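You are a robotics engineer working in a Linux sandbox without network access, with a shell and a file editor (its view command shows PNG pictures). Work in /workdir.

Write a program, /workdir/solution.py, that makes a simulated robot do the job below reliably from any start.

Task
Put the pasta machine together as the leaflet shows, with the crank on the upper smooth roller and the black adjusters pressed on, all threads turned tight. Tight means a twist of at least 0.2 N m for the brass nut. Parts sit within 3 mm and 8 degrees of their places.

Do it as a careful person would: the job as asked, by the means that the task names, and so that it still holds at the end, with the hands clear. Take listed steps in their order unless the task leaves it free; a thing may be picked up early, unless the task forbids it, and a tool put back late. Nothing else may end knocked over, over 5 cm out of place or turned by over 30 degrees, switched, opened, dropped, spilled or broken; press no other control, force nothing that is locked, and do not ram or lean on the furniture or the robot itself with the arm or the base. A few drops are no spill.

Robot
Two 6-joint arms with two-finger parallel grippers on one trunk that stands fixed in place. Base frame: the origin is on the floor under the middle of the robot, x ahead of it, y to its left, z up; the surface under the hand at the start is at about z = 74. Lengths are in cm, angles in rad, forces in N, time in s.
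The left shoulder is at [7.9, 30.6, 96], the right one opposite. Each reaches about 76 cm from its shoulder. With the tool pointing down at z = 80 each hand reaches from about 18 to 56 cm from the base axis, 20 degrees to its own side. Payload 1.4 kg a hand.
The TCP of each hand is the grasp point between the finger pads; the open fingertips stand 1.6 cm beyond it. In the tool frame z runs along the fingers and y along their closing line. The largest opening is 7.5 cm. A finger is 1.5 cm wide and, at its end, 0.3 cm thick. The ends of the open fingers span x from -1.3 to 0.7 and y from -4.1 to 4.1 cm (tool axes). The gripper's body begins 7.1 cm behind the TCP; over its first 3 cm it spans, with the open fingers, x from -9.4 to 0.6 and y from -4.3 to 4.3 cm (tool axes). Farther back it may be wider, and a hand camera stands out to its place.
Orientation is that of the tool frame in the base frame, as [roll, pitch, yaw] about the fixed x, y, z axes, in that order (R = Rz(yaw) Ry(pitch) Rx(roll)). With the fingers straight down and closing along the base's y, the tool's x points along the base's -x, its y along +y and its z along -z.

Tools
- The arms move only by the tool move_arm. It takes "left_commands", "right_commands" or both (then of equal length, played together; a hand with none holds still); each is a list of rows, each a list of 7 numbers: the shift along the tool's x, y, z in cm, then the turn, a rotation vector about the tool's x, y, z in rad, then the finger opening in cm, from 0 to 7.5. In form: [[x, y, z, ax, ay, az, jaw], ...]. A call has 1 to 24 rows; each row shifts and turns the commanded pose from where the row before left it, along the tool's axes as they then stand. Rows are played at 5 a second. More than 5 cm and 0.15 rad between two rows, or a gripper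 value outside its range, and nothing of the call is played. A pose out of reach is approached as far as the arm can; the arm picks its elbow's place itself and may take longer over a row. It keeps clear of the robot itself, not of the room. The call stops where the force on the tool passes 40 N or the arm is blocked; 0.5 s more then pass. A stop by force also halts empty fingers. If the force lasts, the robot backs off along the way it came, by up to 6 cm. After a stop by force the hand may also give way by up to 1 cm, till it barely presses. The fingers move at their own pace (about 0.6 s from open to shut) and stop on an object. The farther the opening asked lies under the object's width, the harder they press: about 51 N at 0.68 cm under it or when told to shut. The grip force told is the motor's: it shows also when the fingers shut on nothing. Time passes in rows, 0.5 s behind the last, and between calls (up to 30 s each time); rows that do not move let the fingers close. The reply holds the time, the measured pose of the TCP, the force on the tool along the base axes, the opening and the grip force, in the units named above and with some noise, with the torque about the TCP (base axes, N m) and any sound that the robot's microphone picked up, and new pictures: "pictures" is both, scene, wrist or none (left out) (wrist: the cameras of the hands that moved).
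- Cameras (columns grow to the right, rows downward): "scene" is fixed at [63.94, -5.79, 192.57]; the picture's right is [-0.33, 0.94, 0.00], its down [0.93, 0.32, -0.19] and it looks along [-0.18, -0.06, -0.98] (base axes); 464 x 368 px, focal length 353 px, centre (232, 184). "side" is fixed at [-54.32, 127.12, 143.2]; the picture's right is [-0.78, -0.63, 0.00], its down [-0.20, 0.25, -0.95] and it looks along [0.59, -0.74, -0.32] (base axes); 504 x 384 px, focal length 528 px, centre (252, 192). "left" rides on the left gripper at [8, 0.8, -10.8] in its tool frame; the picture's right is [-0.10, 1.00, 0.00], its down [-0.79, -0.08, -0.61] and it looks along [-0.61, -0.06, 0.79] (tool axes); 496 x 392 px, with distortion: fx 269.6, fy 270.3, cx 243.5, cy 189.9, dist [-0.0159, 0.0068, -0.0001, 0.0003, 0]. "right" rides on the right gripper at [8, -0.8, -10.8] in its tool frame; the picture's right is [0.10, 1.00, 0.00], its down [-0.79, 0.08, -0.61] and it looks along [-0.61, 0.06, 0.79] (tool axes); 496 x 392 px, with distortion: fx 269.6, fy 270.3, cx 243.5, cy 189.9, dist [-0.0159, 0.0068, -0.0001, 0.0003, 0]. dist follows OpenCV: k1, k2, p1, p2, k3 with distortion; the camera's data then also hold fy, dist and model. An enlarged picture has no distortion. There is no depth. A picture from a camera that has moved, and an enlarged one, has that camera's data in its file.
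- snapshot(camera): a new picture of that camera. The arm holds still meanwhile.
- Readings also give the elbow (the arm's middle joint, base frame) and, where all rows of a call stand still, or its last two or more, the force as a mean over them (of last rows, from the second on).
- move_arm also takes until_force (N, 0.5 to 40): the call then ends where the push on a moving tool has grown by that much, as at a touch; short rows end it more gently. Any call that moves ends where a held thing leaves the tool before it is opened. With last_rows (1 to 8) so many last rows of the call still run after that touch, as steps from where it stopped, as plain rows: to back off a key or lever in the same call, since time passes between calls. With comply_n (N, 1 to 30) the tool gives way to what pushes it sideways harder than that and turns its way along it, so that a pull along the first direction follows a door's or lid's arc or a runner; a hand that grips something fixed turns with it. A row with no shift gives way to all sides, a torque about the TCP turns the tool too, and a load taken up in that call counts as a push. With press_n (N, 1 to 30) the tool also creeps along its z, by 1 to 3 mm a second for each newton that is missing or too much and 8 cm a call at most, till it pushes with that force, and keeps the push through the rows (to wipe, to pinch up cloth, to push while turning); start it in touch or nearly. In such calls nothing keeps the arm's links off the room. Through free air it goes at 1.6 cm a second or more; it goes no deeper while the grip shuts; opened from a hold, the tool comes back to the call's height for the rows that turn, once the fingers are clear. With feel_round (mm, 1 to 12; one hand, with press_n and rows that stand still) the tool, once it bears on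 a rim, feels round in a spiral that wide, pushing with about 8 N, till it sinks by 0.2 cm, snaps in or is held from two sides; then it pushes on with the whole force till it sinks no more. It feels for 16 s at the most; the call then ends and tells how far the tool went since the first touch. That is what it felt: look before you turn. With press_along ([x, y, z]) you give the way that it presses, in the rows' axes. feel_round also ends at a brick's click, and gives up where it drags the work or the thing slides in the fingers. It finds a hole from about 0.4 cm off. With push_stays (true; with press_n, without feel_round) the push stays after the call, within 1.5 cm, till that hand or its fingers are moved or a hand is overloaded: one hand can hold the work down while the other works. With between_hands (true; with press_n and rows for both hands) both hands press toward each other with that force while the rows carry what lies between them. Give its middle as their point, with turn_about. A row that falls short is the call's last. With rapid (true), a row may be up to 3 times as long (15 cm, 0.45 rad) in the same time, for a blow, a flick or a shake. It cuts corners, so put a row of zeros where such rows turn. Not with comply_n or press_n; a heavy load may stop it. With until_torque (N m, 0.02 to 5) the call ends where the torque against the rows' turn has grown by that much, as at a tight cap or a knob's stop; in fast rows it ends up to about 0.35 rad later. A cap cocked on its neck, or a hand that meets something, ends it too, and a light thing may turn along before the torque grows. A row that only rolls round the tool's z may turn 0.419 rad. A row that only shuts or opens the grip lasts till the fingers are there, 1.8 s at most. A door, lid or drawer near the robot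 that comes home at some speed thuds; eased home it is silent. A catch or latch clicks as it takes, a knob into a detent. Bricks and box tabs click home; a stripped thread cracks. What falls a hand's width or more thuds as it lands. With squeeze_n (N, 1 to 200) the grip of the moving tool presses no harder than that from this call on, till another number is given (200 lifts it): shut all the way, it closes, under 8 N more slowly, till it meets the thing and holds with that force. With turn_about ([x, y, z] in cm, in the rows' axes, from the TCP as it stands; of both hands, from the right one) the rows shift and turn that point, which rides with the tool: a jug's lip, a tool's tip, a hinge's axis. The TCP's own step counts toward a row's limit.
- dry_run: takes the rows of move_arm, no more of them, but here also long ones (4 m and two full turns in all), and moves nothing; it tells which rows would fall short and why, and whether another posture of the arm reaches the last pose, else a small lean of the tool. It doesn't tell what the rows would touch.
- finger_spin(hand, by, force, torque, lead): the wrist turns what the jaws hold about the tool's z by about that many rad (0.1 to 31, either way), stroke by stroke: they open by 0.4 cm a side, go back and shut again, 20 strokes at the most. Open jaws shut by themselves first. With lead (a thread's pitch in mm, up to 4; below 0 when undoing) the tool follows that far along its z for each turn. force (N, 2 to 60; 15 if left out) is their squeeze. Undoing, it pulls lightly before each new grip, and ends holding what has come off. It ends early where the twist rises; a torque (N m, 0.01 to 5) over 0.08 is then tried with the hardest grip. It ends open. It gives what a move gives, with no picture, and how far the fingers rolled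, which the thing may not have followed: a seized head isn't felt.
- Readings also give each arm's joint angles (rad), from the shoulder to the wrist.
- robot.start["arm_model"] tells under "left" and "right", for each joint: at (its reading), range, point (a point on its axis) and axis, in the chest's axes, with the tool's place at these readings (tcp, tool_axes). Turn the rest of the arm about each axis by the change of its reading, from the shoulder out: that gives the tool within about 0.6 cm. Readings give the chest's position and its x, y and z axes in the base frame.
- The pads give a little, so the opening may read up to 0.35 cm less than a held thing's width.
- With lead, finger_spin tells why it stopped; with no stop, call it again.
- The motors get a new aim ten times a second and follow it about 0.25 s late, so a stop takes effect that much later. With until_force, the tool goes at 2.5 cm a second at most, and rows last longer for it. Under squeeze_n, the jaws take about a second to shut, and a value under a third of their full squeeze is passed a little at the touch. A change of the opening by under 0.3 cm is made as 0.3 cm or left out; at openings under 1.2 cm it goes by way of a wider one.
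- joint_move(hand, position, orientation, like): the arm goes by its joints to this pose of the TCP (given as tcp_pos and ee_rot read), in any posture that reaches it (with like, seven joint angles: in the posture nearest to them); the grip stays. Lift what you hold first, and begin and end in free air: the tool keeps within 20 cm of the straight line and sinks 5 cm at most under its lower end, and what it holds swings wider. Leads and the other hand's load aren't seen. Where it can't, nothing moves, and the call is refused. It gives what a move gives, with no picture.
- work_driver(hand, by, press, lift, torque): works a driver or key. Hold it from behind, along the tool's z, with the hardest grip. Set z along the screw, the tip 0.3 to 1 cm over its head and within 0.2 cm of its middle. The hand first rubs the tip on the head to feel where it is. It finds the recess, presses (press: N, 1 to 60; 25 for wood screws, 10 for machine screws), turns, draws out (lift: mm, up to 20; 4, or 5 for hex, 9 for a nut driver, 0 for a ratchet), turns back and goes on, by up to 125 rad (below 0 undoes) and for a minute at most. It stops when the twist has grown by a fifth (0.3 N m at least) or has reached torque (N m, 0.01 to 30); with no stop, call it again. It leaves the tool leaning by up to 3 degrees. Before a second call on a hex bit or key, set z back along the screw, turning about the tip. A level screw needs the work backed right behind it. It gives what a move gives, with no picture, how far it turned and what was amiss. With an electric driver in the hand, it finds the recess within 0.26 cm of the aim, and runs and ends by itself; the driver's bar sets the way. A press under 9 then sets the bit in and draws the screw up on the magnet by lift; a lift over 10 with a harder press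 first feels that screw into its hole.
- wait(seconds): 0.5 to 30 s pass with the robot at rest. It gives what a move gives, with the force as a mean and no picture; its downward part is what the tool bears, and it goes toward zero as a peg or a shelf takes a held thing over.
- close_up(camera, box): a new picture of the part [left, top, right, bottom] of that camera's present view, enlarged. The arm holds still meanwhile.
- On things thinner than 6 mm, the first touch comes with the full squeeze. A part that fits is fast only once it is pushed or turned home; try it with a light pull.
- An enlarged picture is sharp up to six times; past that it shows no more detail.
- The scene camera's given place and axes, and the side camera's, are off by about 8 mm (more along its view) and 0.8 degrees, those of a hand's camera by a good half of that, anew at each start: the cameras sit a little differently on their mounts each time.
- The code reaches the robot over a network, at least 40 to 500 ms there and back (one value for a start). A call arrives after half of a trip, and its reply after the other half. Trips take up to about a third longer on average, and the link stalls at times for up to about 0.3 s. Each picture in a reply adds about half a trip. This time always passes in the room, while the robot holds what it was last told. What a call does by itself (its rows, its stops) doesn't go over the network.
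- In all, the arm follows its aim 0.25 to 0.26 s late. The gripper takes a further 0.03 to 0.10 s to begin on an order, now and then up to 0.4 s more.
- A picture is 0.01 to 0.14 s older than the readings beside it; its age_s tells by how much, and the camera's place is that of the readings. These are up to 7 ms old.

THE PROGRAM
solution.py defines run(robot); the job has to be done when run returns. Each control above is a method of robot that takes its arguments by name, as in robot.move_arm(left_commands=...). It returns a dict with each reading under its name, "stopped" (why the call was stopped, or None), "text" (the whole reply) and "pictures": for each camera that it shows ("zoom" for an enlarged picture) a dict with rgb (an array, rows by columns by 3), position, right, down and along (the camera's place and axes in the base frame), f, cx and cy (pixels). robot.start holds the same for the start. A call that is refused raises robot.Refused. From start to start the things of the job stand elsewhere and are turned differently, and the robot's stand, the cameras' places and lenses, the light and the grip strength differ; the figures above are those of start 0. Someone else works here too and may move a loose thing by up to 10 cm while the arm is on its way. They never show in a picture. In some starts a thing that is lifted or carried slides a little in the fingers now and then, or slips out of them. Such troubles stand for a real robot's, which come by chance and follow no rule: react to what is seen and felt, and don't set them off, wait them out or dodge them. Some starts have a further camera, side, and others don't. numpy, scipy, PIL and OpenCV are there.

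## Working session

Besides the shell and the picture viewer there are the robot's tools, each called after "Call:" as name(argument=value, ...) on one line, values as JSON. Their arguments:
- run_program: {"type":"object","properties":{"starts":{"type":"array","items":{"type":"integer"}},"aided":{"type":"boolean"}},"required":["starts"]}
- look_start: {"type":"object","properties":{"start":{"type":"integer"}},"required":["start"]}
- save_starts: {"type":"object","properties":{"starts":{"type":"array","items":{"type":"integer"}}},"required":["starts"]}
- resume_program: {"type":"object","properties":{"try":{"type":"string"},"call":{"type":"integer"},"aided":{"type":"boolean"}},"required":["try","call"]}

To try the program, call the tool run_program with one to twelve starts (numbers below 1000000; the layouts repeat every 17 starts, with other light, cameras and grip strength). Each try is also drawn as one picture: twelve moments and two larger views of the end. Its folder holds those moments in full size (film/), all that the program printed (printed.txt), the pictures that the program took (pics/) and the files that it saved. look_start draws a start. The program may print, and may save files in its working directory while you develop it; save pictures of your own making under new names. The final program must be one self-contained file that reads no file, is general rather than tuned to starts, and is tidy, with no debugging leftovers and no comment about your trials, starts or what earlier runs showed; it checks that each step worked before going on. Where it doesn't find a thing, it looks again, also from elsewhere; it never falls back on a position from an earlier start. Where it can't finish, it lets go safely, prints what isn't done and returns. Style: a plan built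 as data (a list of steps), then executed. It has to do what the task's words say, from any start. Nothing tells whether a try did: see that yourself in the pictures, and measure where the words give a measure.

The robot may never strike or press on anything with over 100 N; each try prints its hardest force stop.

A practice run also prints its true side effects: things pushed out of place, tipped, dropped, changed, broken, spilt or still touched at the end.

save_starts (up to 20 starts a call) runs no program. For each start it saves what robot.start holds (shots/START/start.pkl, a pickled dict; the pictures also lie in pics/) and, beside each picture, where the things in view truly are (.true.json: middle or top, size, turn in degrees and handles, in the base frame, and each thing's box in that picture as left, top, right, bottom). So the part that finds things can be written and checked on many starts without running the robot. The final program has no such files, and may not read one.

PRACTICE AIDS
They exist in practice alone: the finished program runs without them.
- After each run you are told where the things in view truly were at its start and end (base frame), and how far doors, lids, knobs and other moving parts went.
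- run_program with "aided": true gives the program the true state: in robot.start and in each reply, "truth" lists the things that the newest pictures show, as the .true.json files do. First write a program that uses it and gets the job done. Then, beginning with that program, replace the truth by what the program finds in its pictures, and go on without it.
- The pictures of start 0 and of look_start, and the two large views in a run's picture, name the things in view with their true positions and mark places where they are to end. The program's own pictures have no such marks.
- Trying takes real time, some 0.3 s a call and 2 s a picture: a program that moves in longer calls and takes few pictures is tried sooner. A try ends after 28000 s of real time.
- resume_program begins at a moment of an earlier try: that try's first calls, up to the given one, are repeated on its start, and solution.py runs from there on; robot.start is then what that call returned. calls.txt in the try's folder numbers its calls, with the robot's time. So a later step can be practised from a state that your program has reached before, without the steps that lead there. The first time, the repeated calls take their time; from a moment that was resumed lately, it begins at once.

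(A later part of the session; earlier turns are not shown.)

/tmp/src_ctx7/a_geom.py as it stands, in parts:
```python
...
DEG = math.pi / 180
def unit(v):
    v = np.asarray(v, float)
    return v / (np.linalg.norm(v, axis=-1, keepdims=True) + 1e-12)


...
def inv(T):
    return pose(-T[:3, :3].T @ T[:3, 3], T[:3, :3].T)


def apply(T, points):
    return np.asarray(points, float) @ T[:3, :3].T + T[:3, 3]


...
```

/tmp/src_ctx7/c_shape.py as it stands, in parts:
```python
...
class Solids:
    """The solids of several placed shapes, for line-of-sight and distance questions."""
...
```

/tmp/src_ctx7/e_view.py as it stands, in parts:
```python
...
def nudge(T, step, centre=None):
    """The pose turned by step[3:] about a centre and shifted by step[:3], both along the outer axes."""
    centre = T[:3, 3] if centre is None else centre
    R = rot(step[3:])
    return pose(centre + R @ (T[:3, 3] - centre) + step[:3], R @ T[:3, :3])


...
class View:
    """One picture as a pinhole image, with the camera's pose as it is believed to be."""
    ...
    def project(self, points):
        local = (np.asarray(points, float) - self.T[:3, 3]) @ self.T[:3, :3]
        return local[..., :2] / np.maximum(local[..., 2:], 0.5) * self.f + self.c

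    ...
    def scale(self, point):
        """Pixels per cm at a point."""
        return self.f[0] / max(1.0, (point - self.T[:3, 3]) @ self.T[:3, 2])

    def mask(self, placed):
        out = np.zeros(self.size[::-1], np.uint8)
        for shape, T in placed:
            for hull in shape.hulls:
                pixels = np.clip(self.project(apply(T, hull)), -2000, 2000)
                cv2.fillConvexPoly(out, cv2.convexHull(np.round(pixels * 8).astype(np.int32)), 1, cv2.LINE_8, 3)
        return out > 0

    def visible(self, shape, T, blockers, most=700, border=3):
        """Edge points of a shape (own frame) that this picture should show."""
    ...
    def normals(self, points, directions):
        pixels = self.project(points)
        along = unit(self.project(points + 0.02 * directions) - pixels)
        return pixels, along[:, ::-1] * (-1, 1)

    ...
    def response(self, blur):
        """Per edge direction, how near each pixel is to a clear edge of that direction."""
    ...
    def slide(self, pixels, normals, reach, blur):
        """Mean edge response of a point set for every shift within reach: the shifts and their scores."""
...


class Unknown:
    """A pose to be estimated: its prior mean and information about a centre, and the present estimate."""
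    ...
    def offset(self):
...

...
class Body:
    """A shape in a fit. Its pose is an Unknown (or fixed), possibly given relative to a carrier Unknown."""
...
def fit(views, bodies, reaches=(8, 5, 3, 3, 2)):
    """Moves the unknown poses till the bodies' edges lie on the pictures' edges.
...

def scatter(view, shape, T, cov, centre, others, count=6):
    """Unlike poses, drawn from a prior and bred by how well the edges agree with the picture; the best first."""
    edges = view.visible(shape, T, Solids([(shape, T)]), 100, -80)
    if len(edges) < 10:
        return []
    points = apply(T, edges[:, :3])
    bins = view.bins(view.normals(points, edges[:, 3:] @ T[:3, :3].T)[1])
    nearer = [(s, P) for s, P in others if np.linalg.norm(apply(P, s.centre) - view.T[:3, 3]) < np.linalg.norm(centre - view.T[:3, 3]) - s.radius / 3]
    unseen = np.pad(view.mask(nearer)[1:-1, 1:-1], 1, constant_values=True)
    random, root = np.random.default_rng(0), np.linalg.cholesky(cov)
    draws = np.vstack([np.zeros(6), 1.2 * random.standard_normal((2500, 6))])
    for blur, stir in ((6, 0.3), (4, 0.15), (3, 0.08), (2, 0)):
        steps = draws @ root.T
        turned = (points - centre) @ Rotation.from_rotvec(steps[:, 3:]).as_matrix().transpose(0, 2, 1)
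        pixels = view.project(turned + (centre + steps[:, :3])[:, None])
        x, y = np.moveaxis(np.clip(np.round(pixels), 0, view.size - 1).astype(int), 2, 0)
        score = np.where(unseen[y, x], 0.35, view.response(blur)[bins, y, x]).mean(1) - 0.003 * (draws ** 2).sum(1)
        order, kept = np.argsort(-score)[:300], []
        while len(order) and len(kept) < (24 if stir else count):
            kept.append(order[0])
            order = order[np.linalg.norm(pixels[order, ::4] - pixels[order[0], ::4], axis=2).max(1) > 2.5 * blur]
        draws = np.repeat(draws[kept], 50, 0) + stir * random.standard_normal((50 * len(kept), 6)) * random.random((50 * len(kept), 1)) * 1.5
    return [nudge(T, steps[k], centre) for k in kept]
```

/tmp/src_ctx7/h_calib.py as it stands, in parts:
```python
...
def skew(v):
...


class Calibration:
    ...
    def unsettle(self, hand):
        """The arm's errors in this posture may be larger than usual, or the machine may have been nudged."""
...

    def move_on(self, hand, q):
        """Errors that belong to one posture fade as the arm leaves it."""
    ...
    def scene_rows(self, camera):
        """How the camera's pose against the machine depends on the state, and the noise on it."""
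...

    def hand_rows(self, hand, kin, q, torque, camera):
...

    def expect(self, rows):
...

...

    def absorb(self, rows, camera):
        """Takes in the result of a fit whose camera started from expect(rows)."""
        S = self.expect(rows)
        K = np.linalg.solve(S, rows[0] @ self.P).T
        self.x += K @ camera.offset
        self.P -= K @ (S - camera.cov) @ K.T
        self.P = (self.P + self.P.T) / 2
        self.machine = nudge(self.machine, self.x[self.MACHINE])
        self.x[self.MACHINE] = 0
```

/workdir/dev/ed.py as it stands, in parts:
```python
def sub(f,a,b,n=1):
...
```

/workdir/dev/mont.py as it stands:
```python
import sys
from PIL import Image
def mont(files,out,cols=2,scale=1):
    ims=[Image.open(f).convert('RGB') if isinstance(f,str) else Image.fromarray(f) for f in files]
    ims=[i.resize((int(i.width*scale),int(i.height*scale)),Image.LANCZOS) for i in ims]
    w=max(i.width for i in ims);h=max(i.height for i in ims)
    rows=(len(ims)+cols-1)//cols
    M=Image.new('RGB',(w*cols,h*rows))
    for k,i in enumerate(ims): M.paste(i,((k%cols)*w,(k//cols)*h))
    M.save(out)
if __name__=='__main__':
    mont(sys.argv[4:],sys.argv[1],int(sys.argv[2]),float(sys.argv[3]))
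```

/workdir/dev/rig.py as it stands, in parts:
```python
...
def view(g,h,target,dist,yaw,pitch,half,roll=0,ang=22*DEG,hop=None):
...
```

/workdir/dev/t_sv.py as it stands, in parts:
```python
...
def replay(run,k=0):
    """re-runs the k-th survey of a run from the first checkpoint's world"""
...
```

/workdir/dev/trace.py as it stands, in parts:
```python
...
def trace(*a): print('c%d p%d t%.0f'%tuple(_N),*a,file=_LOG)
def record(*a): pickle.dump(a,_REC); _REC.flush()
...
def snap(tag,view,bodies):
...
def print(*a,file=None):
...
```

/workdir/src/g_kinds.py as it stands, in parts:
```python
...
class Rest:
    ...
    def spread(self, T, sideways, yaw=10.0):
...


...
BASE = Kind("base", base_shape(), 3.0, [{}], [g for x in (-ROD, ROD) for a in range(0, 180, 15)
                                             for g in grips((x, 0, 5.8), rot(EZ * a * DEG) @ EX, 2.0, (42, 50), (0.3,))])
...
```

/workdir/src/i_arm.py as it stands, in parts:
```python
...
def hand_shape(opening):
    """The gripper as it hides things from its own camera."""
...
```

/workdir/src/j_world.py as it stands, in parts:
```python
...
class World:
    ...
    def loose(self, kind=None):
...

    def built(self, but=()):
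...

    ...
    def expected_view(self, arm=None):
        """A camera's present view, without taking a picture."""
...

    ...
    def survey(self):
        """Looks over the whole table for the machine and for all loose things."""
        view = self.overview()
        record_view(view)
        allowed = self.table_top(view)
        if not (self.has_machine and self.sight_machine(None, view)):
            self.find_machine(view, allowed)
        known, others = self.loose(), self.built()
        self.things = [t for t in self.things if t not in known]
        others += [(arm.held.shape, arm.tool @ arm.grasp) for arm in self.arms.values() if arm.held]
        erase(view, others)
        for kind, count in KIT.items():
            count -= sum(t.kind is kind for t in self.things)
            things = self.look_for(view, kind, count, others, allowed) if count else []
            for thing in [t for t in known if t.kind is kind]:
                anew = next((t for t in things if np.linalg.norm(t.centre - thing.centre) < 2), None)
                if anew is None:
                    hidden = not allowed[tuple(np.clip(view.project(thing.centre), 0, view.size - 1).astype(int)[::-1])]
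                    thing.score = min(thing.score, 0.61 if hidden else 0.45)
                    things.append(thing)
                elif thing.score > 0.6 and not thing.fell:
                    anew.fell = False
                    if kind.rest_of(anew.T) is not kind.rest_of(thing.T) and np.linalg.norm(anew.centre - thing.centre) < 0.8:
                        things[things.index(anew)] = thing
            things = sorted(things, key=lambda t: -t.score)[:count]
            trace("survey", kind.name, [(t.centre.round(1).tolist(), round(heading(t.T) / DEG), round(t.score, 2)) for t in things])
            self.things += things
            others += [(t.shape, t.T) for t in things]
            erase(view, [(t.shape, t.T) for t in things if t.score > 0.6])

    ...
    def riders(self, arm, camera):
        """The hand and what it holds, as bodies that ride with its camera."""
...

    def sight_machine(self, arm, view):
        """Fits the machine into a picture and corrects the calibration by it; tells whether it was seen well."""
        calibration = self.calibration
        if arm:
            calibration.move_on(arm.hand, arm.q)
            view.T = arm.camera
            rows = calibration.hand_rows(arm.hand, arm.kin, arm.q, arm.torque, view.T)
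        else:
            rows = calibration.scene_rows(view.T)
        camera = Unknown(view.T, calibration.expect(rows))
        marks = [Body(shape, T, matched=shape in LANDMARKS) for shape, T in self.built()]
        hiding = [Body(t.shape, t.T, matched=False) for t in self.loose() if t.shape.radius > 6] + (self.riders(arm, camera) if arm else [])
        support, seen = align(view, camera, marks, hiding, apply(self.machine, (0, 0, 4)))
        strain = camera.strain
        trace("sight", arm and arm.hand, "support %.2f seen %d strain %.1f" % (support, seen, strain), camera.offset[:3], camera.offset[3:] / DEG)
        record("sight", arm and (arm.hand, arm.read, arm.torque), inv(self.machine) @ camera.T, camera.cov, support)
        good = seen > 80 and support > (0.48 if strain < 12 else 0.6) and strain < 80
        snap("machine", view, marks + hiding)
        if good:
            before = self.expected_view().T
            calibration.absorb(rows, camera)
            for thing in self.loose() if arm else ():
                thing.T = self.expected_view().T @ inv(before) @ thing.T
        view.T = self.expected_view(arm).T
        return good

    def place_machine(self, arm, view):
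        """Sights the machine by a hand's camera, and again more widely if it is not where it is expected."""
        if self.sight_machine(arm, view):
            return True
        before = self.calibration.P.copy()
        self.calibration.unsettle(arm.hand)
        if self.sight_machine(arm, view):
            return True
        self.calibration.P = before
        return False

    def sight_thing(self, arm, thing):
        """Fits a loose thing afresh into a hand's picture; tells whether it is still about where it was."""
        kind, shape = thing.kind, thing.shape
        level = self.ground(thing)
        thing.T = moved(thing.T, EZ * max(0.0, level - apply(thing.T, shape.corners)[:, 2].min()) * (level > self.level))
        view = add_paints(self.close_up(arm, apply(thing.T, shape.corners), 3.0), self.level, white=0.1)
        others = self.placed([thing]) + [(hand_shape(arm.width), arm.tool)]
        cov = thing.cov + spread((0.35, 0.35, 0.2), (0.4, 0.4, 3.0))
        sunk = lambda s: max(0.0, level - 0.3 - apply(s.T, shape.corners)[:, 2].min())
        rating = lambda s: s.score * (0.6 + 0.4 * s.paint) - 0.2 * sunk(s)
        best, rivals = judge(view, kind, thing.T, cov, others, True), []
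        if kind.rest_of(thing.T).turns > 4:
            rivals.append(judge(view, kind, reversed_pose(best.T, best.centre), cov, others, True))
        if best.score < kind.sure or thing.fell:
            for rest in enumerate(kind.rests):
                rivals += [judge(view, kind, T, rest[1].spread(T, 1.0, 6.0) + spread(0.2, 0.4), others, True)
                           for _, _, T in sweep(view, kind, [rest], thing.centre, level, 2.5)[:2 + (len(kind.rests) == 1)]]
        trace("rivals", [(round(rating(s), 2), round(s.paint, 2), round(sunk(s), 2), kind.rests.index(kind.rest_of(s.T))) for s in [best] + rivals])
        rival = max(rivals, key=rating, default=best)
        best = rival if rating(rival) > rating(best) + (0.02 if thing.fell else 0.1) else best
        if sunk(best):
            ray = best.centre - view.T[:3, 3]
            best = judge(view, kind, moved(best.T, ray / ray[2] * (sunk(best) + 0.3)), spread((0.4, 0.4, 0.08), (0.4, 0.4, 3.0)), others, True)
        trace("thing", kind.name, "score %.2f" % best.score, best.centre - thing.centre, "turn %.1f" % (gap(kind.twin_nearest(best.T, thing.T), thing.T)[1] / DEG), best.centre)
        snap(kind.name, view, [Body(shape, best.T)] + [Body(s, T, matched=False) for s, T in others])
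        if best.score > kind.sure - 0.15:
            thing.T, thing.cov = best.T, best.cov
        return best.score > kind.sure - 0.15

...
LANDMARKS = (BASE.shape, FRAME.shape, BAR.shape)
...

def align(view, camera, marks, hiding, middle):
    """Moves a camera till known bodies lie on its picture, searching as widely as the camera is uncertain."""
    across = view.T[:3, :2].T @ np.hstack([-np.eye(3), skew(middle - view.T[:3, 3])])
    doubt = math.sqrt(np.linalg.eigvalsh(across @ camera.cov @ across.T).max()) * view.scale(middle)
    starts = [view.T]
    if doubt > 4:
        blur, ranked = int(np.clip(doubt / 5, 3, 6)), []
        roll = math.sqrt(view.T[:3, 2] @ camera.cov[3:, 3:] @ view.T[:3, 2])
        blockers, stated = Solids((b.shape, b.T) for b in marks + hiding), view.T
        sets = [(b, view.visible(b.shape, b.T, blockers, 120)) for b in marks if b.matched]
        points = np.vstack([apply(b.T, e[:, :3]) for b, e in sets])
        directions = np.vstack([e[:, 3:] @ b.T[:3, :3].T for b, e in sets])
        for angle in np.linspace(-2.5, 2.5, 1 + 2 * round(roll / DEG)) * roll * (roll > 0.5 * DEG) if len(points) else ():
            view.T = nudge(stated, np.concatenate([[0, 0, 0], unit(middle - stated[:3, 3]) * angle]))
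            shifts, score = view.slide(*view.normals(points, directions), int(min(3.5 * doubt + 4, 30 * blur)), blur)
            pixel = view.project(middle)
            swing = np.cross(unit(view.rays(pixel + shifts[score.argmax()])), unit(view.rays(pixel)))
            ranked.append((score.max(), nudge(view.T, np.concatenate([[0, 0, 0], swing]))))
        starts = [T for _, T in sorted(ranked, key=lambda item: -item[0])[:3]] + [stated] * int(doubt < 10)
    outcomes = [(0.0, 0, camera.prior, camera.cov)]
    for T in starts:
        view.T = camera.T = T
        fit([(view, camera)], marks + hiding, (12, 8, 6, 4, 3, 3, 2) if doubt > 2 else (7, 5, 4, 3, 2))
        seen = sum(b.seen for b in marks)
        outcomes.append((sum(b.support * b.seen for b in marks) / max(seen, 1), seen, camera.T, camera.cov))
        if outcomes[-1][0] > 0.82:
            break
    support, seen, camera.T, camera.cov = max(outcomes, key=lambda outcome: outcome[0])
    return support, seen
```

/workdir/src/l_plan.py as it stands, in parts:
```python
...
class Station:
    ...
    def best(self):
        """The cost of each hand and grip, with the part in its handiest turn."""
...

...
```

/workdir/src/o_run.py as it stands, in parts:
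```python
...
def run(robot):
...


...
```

```bash
cd /workdir/dev && cat > t_cal.py <<'E'
from lib import *
import lib
cv2.setNumThreads(1)
lib.record=lambda *a:None; lib.snap=lambda *a:None; lib.trace=lambda *a:None
def recs(run):
    f=open(f'../runs/{run}/rec.pkl','rb'); out=[]
    try:
        while 1: out.append(pickle.load(f))
    except EOFError: return out
def restore(f):
    class U(pickle.Unpickler):
        def persistent_load(s,n): return None if n=='ROBOT' else eval(n)
        def find_class(s,m,n): return globals()[n] if n in globals() and not m.startswith(('numpy','copy')) else super().find_class(m,n)
    return U(open(f,'rb')).load()
def load_view(f):
    d=pickle.load(open(f,'rb')); v=View.__new__(View); v.rgb=cv2.imdecode(d['rgb'],1); v.f,v.c,v.size,v.T=d['f'],d['c'],d['size'],d['T']; v.maps={}; v.paints=None; return v
def looks(run):
    L=[l.split() for l in open(f'../runs/{run}/log.txt') if ' sight ' in l]; R=[a for a in recs(run) if a[0]=='sight']; out={}
    for l,a in zip(L,R):
        if a[1]: out[int(l[0][1:])]=a
    return out
def first_state(run): return restore(sorted(glob.glob(f'../runs/{run}/state_*.pkl'),key=lambda f:int(f.split('_')[-1][:-4]))[0])
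def broad(run):
    w=first_state(run); res=[]
    for c,a in list(looks(run).items())[:12]:
        v=load_view(f'../runs/{run}/ov/{c:04d}_machine.pkl'); v.T=a[2]; arm=w.arms[a[1][0]]
        others=[(hand_shape(7.5),v.T@inv(arm.mount))]; t0=time.time()
        body=Body(BASE.shape,Unknown(np.eye(4),spread(.6,2.0),(0,0,4))); best=None
        for T in [np.eye(4)]+scatter(v,BASE.shape,np.eye(4),spread(.5,1.8),np.array([0,0,4.]),others):
            b=Body(BASE.shape,Unknown(np.eye(4),spread(.8,2.5),(0,0,4))); b.where.T=T
            fit([(v,None)],[b]+[Body(s,P,matched=False) for s,P in others],(6,4,3,3,2))
            if best is None or b.support>best.support: best=b
        o=best.where.offset
        res.append('%.2f>%.2f(%.1f,%.1f)'%(a[4],best.support,np.linalg.norm(o[:3]),np.linalg.norm(o[3:])/DEG))
    print(run[4:],' '.join(res),'%.1fs'%(time.time()-t0),flush=True)
if __name__=='__main__':
    for r in sys.argv[1:]: broad(r)
E
(python3 t_cal.py 041_start52 041_start54 041_start57 > /tmp/a.txt 2>&1 & python3 t_cal.py 041_start56 039_start47 039_start48 > /tmp/b.txt 2>&1; wait); cat /tmp/a.txt /tmp/b.txt
```

```text
start52 0.83>0.84(0.2,0.2) 0.89>0.89(0.0,0.1) 0.84>0.87(0.0,0.7) 0.82>0.82(0.0,0.1) 0.81>0.84(0.1,0.3) 0.77>0.80(0.0,0.4) 0.84>0.84(0.0,0.2) 0.56>0.77(0.4,1.9) 0.64>0.79(0.6,1.2) 0.62>0.76(0.1,1.5) 0.56>0.79(0.5,0.4) 0.77>0.82(0.1,0.6) 0.3s
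start54 0.62>0.82(0.6,3.2) 0.59>0.84(0.4,3.1) 0.74>0.79(0.0,0.6) 0.57>0.80(0.9,2.8) 0.64>0.82(0.4,2.1) 0.53>0.72(0.7,1.8) 0.52>0.81(1.2,2.4) 0.71>0.81(0.7,1.9) 0.62>0.86(0.4,2.9) 0.55>0.83(0.4,3.1) 0.52>0.86(1.1,1.4) 0.51>0.88(0.5,2.1) 0.3s
start57 0.81>0.82(0.0,0.1) 0.72>0.86(0.1,1.0) 0.79>0.79(0.1,0.1) 0.77>0.80(0.1,0.7) 0.79>0.81(0.0,0.6) 0.79>0.78(0.0,0.1) 0.68>0.86(1.1,1.0) 0.65>0.87(0.8,1.2) 0.69>0.80(0.8,0.6) 0.61>0.85(0.8,0.3) 0.63>0.81(0.9,1.1) 0.60>0.85(0.7,0.2) 0.3s
start56 0.85>0.86(0.1,0.6) 0.84>0.85(0.0,0.2) 0.80>0.80(0.1,0.1) 0.74>0.76(0.9,0.5) 0.81>0.81(0.0,0.1) 0.80>0.81(0.1,0.5) 0.85>0.85(0.0,0.0) 0.81>0.82(0.0,0.3) 0.76>0.77(0.0,0.1) 0.78>0.77(0.0,0.2) 0.84>0.85(0.1,0.6) 0.77>0.79(0.2,0.9) 0.3s
start47 0.65>0.90(0.7,2.2) 0.83>0.82(0.0,0.1) 0.74>0.80(0.2,0.2) 0.77>0.81(0.1,0.7) 0.89>0.91(0.1,0.3) 0.72>0.81(0.1,0.7) 0.72>0.82(0.4,2.1) 0.62>0.82(0.2,1.1) 0.57>0.75(0.3,1.6) 0.67>0.79(0.3,1.1) 0.59>0.80(0.3,1.9) 0.73>0.88(0.2,1.2) 0.3s
start48 0.82>0.82(0.0,0.1) 0.87>0.87(0.0,0.1) 0.77>0.77(0.2,0.8) 0.82>0.82(0.1,0.0) 0.84>0.86(0.0,0.3) 0.79>0.81(0.0,0.2) 0.68>0.79(0.5,1.7) 0.80>0.81(0.1,0.5) 0.83>0.86(0.1,0.3) 0.59>0.76(0.6,0.5) 0.69>0.83(0.5,0.8) 0.58>0.76(0.3,1.3) 0.3s
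```

```bash
cd /workdir/dev && python3 - <<'E'
from ed import sub
s=open('../src/e_view.py').read()
a=s.index('def scatter(')
s=s[:a]+'''def breed(view, points, directions, cov, centre, unseen, count):
    """Unlike nudges of edge points, drawn from a prior and bred by how well they agree with the picture; the best first."""
    bins = view.bins(view.normals(points, directions)[1])
    unseen = np.pad(unseen[1:-1, 1:-1], 1, constant_values=True)
    random, root = np.random.default_rng(0), np.linalg.cholesky(cov)
    draws = np.vstack([np.zeros(6), 1.2 * random.standard_normal((2500, 6))])
    for blur, stir in ((6, 0.3), (4, 0.15), (3, 0.08), (2, 0)):
        steps = draws @ root.T
        turned = (points - centre) @ Rotation.from_rotvec(steps[:, 3:]).as_matrix().transpose(0, 2, 1)
        pixels = view.project(turned + (centre + steps[:, :3])[:, None])
        x, y = np.moveaxis(np.clip(np.round(pixels), 0, view.size - 1).astype(int), 2, 0)
        score = np.where(unseen[y, x], 0.35, view.response(blur)[bins, y, x]).mean(1) - 0.003 * (draws ** 2).sum(1)
        order, kept = np.argsort(-score)[:300], []
        while len(order) and len(kept) < (24 if stir else count):
            kept.append(order[0])
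            order = order[np.linalg.norm(pixels[order, ::4] - pixels[order[0], ::4], axis=2).max(1) > 2.5 * blur]
        draws = np.repeat(draws[kept], 50, 0) + stir * random.standard_normal((50 * len(kept), 6)) * random.random((50 * len(kept), 1)) * 1.5
    return steps[kept]


def scatter(view, shape, T, cov, centre, others):
    """Poses of a shape, round T, from which a fit is worth starting."""
    edges = view.visible(shape, T, Solids([(shape, T)]), 100, -80)
    if len(edges) < 10:
        return []
    nearer = [(s, P) for s, P in others if np.linalg.norm(apply(P, s.centre) - view.T[:3, 3]) < np.linalg.norm(centre - view.T[:3, 3]) - s.radius / 3]
    return [nudge(T, step, centre) for step in breed(view, apply(T, edges[:, :3]), edges[:, 3:] @ T[:3, :3].T, cov, centre, view.mask(nearer), 6)]


def camera_starts(view, cov, marks, hiding):
    """Poses of the camera, round its present one, from which a fit of known bodies is worth starting."""
    stated, eye, blockers = view.T, view.T[:3, 3], Solids((b.shape, b.T) for b in marks + hiding)
    sets = [(b, view.visible(b.shape, b.T, blockers, 130)) for b in marks if b.matched]
    points = np.vstack([apply(b.T, e[:, :3]) for b, e in sets])
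    directions = np.vstack([e[:, 3:] @ b.T[:3, :3].T for b, e in sets])
    if len(points) < 20:
        return []
    points, directions = points[::1 + len(points) // 220], directions[::1 + len(points) // 220]
    middle, unseen = points.mean(0), view.mask((b.shape, b.T) for b in hiding if b.carrier)
    across = stated[:3, :2].T @ np.hstack([-np.eye(3), skew(middle - eye)]) * view.scale(middle)
    doubt, seeds = math.sqrt(np.linalg.eigvalsh(across @ cov @ across.T).max()), [stated]
    if doubt > 9:
        roll, ranked = math.sqrt(stated[:3, 2] @ cov[3:, 3:] @ stated[:3, 2]), []
        gain = cov @ across.T @ np.linalg.inv(across @ cov @ across.T)
        for angle in np.linspace(-2.5, 2.5, 1 + 2 * round(roll / DEG)) * roll * (roll > 0.5 * DEG):
            view.T = nudge(stated, np.concatenate([[0, 0, 0], unit(middle - eye) * angle]))
            shifts, score = view.slide(*view.normals(points, directions), int(min(3.5 * doubt + 4, 180)), 6)
            ranked.append((score.max(), nudge(view.T, gain @ shifts[score.argmax()])))
        seeds = [T for _, T in sorted(ranked, key=lambda item: -item[0])[:2]] + seeds * int(doubt < 16)
        cov = cov - (1 - (8 / doubt) ** 2) * gain @ across @ cov
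    starts = []
    for view.T in seeds:
        steps = breed(view, points, directions, cov, view.T[:3, 3], unseen, 6 // len(seeds) + 1)
        starts += [inv(nudge(np.eye(4), step, view.T[:3, 3])) @ view.T for step in steps]
    view.T = stated
    return starts


def align(view, camera, marks, hiding):
    """Moves a camera till known bodies lie on its picture; gives how well they do, and on how many points."""
    def outcome(T, reaches):
        view.T = camera.T = T
        fit([(view, camera)], marks + hiding, reaches)
        seen = sum(b.seen for b in marks)
        support = sum(b.support * b.seen for b in marks) / max(seen, 1)
        return support - 0.002 * camera.strain, support, seen, camera.T, camera.cov

    cov = camera.cov
    best = outcome(camera.prior, (7, 5, 4, 3, 2))
    if best[0] < 0.82:
        view.T = camera.T = camera.prior
        others = [outcome(T, (6, 4, 3, 3, 2)) for T in camera_starts(view, cov, marks, hiding)]
        best = max(others + [(best[0] + 0.015, *best[1:])], key=lambda item: item[0])
    _, support, seen, camera.T, camera.cov = best
    view.T = camera.T
    return support, seen
'''
open('../src/e_view.py','w').write(s)
s=open('../src/j_world.py').read()
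s=s[:s.index('def align(')].rstrip('\n')+'\n'
a=s.index('    def sight_machine('); b=s.index('    def sight_thing(')
s=s[:a]+'''    def fit_machine(self, arm, view, calibration):
        """Fits the machine into a picture and corrects a calibration by it; gives the support, or 0 if it is not seen well."""
        view.T = self.expected_view(arm).T
        rows = calibration.hand_rows(arm.hand, arm.kin, arm.q, arm.torque, view.T) if arm else calibration.scene_rows(view.T)
        camera = Unknown(view.T, calibration.expect(rows))
        marks = [Body(shape, T, matched=shape in LANDMARKS) for shape, T in self.built()]
        hiding = [Body(t.shape, t.T, matched=False) for t in self.loose() if t.shape.radius > 6] + (self.riders(arm, camera) if arm else [])
        support, seen = align(view, camera, marks, hiding)
        strain = camera.strain
        trace("sight", arm and arm.hand, "support %.2f seen %d strain %.1f" % (support, seen, strain), camera.offset[:3], camera.offset[3:] / DEG)
        record("sight", arm and (arm.hand, arm.read, arm.torque), inv(self.machine) @ camera.T, camera.cov, support)
        snap("machine", view, marks + hiding)
        calibration.absorb(rows, camera)
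        return support * (seen > 80 and support > (0.48 if strain < 12 else 0.6) and strain < 80), seen

    def sight_machine(self, arm, view):
        """Corrects the calibration by a picture of the machine, more freely if that fits far better; tells whether it was seen."""
        if arm:
            self.calibration.move_on(arm.hand, arm.q)
        better = copy.deepcopy(self.calibration)
        support, seen = self.fit_machine(arm, view, better)
        if arm and support < 0.76:
            freer = copy.deepcopy(self.calibration)
            freer.unsettle(arm.hand)
            other, _ = self.fit_machine(arm, view, freer)
            if other > support + 0.04 + 12 / max(seen, 1) * bool(support):
                better, support = freer, other
        if support:
            before = self.expected_view().T
            self.calibration.adopt(better)
            for thing in self.loose() if arm else ():
                thing.T = self.expected_view().T @ inv(before) @ thing.T
        view.T = self.expected_view(arm).T
        return bool(support)

'''+s[b:]
open('../src/j_world.py','w').write(s)
sub('h_calib.py','''    def absorb(self, rows, camera):
''','''    def adopt(self, other):
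        self.machine, self.x, self.P = other.machine, other.x, other.P

    def absorb(self, rows, camera):
''')
for f in ('k_motion.py','m_seat.py','m_thread.py'): sub(f,'place_machine','sight_machine',0)
E
cat >> t_cal.py <<'E'
E
python3 - <<'E'
s=open('/workdir/dev/t_cal.py').read()
s=s[:s.index("if __name__")]+'''def replay(run):
    w=first_state(run); res=[]; t0=time.time(); log=[]
    for t in w.things: t.fell=False
    lib.trace=lambda *a: log.append(a[2].split())
    for c,a in list(looks(run).items())[:12]:
        v=load_view(f'../runs/{run}/ov/{c:04d}_machine.pkl'); arm=w.arms[a[1][0]]; arm.read,arm.torque=a[1][1:]; log.clear()
        w.sight_machine(arm,v); res.append('|'.join('%s/%.0f'%(l[1][1:],float(l[5])) for l in log))
    print(run[4:],' '.join(res),'%.0fs'%(time.time()-t0),'level %.2f'%w.level,flush=True)
if __name__=='__main__':
    for r in sys.argv[1:]: replay(r)
'''
open('/workdir/dev/t_cal.py','w').write(s)
E
(python3 t_cal.py 041_start52 041_start54 041_start57 041_start55 041_start53 039_start42 > /tmp/a.txt 2>&1 & python3 t_cal.py 041_start56 039_start47 039_start48 039_start45 039_start46 039_start51 > /tmp/b.txt 2>&1; wait); cat /tmp/a.txt /tmp/b.txt
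```

```text
start52 .84/2 .89/2 .84/3 .82/0 .81/2 .77/2 .84/4 .76/6|.76/5 .78/3 .75/2|.75/0 .79/6 .82/1 3s level 73.73
start54 .82/5 .82/11 .78/7 .80/1 .82/3 .81/0 .80/2 .78/6 .84/4 .79/3 .84/5 .87/2 3s level 73.94
start57 .81/3 .86/9 .78/2 .79/1 .81/2 .78/1 .86/8 .85/4 .79/5 .84/3 .81/1 .84/2 3s level 74.08
start55 .89/0 .87/2 .74/3|.78/2 .86/1 .82/6 .83/1 .83/1 .85/1 .86/11 .81/6 .83/2 .84/4 2s level 73.84
start53 .83/2 .84/4 .81/2 .82/1 .82/8 .77/0 .90/1 .74/2|.74/2 .79/2 .81/1 .82/1 .77/1 3s level 74.04
start42 .86/1 .87/6 .76/6 .86/1 .79/1 .84/1 .75/2|.75/2 .75/5|.76/6 .82/5 .78/6 .72/3|.74/1 .67/1|.74/2 4s level 74.02
start56 .85/7 .84/8 .76/4 .74/2|.72/0 .82/5 .77/2 .85/2 .81/1 .76/4 .78/1 .85/0 .78/1 2s level 73.92
start47 .89/9 .83/2 .77/2 .78/2 .90/0 .79/1 .82/12 .82/7 .74/2|.74/1 .79/4 .77/3 .87/1 3s level 74.03
start48 .82/5 .87/3 .77/1 .82/1 .84/1 .79/6 .79/7 .80/5 .85/2 .73/1|.76/1 .80/1 .72/1|.75/1 3s level 73.92
start45 .85/7 .85/2 .83/1 .77/0 .79/2 .85/1 .81/9 .81/8 .85/3 .68/9|.77/12 .76/6|.78/4 .82/8 3s level 73.57
start46 .83/4 .83/1 .83/4 .86/2 .80/2 .85/2 .81/5 .80/15 .80/5 .84/4 .81/5 .82/1 2s level 74.01
start51 .88/7 .83/16 .81/3 .77/0 .83/1 .78/3 .89/7 .74/6|.74/4 .76/5 .81/1 .74/0|.75/1 .86/3 3s level 74.05
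```

```bash
cd /workdir; grep -E "sight|TROUBLE|measure|STEP" runs/041_start52/log.txt | sed -n '/^c4[2-9][0-9] /,$p' | cut -c1-140 | grep -A12 -m1 measure; for s in 53 55 56; do echo == $s; grep -E "TROUBLE|LOST|POOR|TEXT" runs/041_start$s/log.txt | cut -c1-150; awk '/STEP/{if(n)printf "%s:%d ",substr(n,1,12),substr($3,2)-t; n=$7 $8; if($5!="fit")n=$5; t=substr($3,2)}END{print ""}' runs/041_start$s/log.txt; done
```

```text
c432 p169 t853 measure side frame support 0.45 seen 240 [-0.02  0.01  1.15] [-1.12 -0.72 -0.96]
c434 p170 t858 sight right support 0.36 seen 692 strain 11.4 [ 0.25 -0.1   0.03] [ 0.06 -0.32 -0.16]
c434 p170 t858 sight right support 0.42 seen 701 strain 3.4 [ 0.08 -0.33  0.09] [ 0.37 -0.57 -0.41]
c434 p170 t858 TROUBLE the machine is not where it was 
c449 p182 t866 sight None support 0.65 seen 1115 strain 0.9 [0.02 0.06 0.02] [-0.01  0.01 -0.01]
c463 p194 t885 sight None support 0.65 seen 1115 strain 0.6 [0.02 0.04 0.01] [-0.01  0.   -0.01]
c477 p206 t904 sight None support 0.65 seen 1115 strain 0.4 [0.01 0.03 0.01] [-0.01  0.   -0.01]
c477 p206 t904 STEP fit the side frame at the crank end
c480 p207 t923 sight right support 0.38 seen 975 strain 15.2 [0.14 0.   0.12] [ 0.24 -0.46 -0.17]
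c480 p207 t923 sight right support 0.47 seen 976 strain 5.5 [0.21 0.33 0.26] [ 0.46 -0.48 -0.26]
c480 p207 t923 TROUBLE the machine is not where it was 
c495 p219 t932 sight None support 0.65 seen 1114 strain 0.3 [0.01 0.03 0.  ] [-0.  0. -0.]
c509 p231 t951 sight None support 0.66 seen 1115 strain 0.2 [0.01 0.02 0.  ] [-0. -0. -0.]
== 53
c295 p79 t557 TEXT ["left hand out of reach, approached as far as the arm can: row 20 (row 20: the arm would meet the robot's body; short by 0.3 cm an
c298 p80 t560 TEXT ["left hand out of reach, approached as far as the arm can: row 1 (row 1: the arm would meet the robot's body; short by 1.7 cm and 
c507 p118 t949 TROUBLE the brass nut is not where it was 
c732 p165 t1362 TEXT ['heard: snap'] 'snap'
c769 p172 t1426 TEXT ['heard: snap'] 'snap'
c782 p174 t1449 TEXT ['stopped in row 8 (right hand): the held thing left the tool; the commanded pose is now the measured one'] None
c783 p174 t1451 LOST crank [28.55 -2.71 77.84]
c783 p174 t1451 TROUBLE the crank slipped out of the fingers 
find:6 learn:73 bring:36 gather:0 sideframe:92 sideframe:38 lowersmooth:39 lowerribbed:32 uppersmooth:31 upperribbed:32 rearslide:30 rearslide:37 frontslide:34 frontslide:59 topbar:47 topbar:45 brassnut:79 tighten:230 brassnut:16 brassnut:38 tighten:224 gearguard:54 adjusterat:94 press:0 adjusterat:64 press:0 crank:32 crank:37 settle:18 
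== 55
c164 p63 t311 TEXT ['stopped in row 8 (left hand): the held thing left the tool; the commanded pose is now the measured one'] None
c165 p63 t313 LOST side frame [50.23 13.5  83.35]
c165 p63 t313 TROUBLE the side frame slipped out of the fingers 
c352 p110 t679 TEXT ["right hand out of reach, approached as far as the arm can: row 1 (row 1: the arm would meet the robot's body; short by 0.6 cm an
c845 p208 t1636 TEXT ['heard: snap'] 'snap'
c852 p210 t1656 TROUBLE the adjuster is not where it was 
c904 p229 t1739 TEXT ['heard: snap'] 'snap'
find:8 learn:81 bring:158 gather:0 sideframe:75 sideframe:50 sideframe:47 lowersmooth:61 lowerribbed:39 uppersmooth:78 upperribbed:30 rearslide:33 rearslide:48 frontslide:33 frontslide:37 topbar:84 topbar:35 brassnut:57 tighten:218 brassnut:42 tighten:210 gearguard:86 adjusterat:130 press:0 adjusterat:26 adjusterat:77 press:0 crank:33 settle:19 
== 56
c118 p46 t254 TROUBLE the right arm finds no free way 
c346 p96 t724 TROUBLE the rear slide block at the crank end has shifted too far in the fingers 
c893 p206 t1864 TEXT ['heard: snap'] 'snap'
c931 p213 t1941 TEXT ['heard: snap'] 'snap'
find:10 learn:96 bring:114 gather:0 sideframe:38 sideframe:97 sideframe:48 lowersmooth:42 lowerribbed:37 uppersmooth:95 upperribbed:65 rearslide:52 rearslide:32 rearslide:94 frontslide:36 frontslide:40 topbar:59 topbar:78 brassnut:49 tighten:240 brassnut:84 tighten:252 gearguard:78 adjusterat:133 press:0 adjusterat:77 press:0 crank:40 settle:22 
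```

```bash
cd /workdir; ls; wc -l src/*.py; ls runs | tail -8
```

```text
dev
log.txt
pics
rec.pkl
runs
shots
solution.py
src
start0
    85 src/a_geom.py
    87 src/b_kin.py
   177 src/c_shape.py
   114 src/d_parts.py
   346 src/e_view.py
   172 src/f_find.py
    96 src/g_kinds.py
   113 src/h_calib.py
   253 src/i_arm.py
   318 src/j_world.py
   208 src/k_motion.py
   189 src/l_plan.py
   136 src/m_handle.py
   336 src/m_seat.py
   107 src/m_thread.py
    73 src/m_tpress.py
   127 src/n_job.py
    96 src/o_run.py
  3033 total
039_start51
040_start48
041_start52
041_start53
041_start54
041_start55
041_start56
041_start57
```

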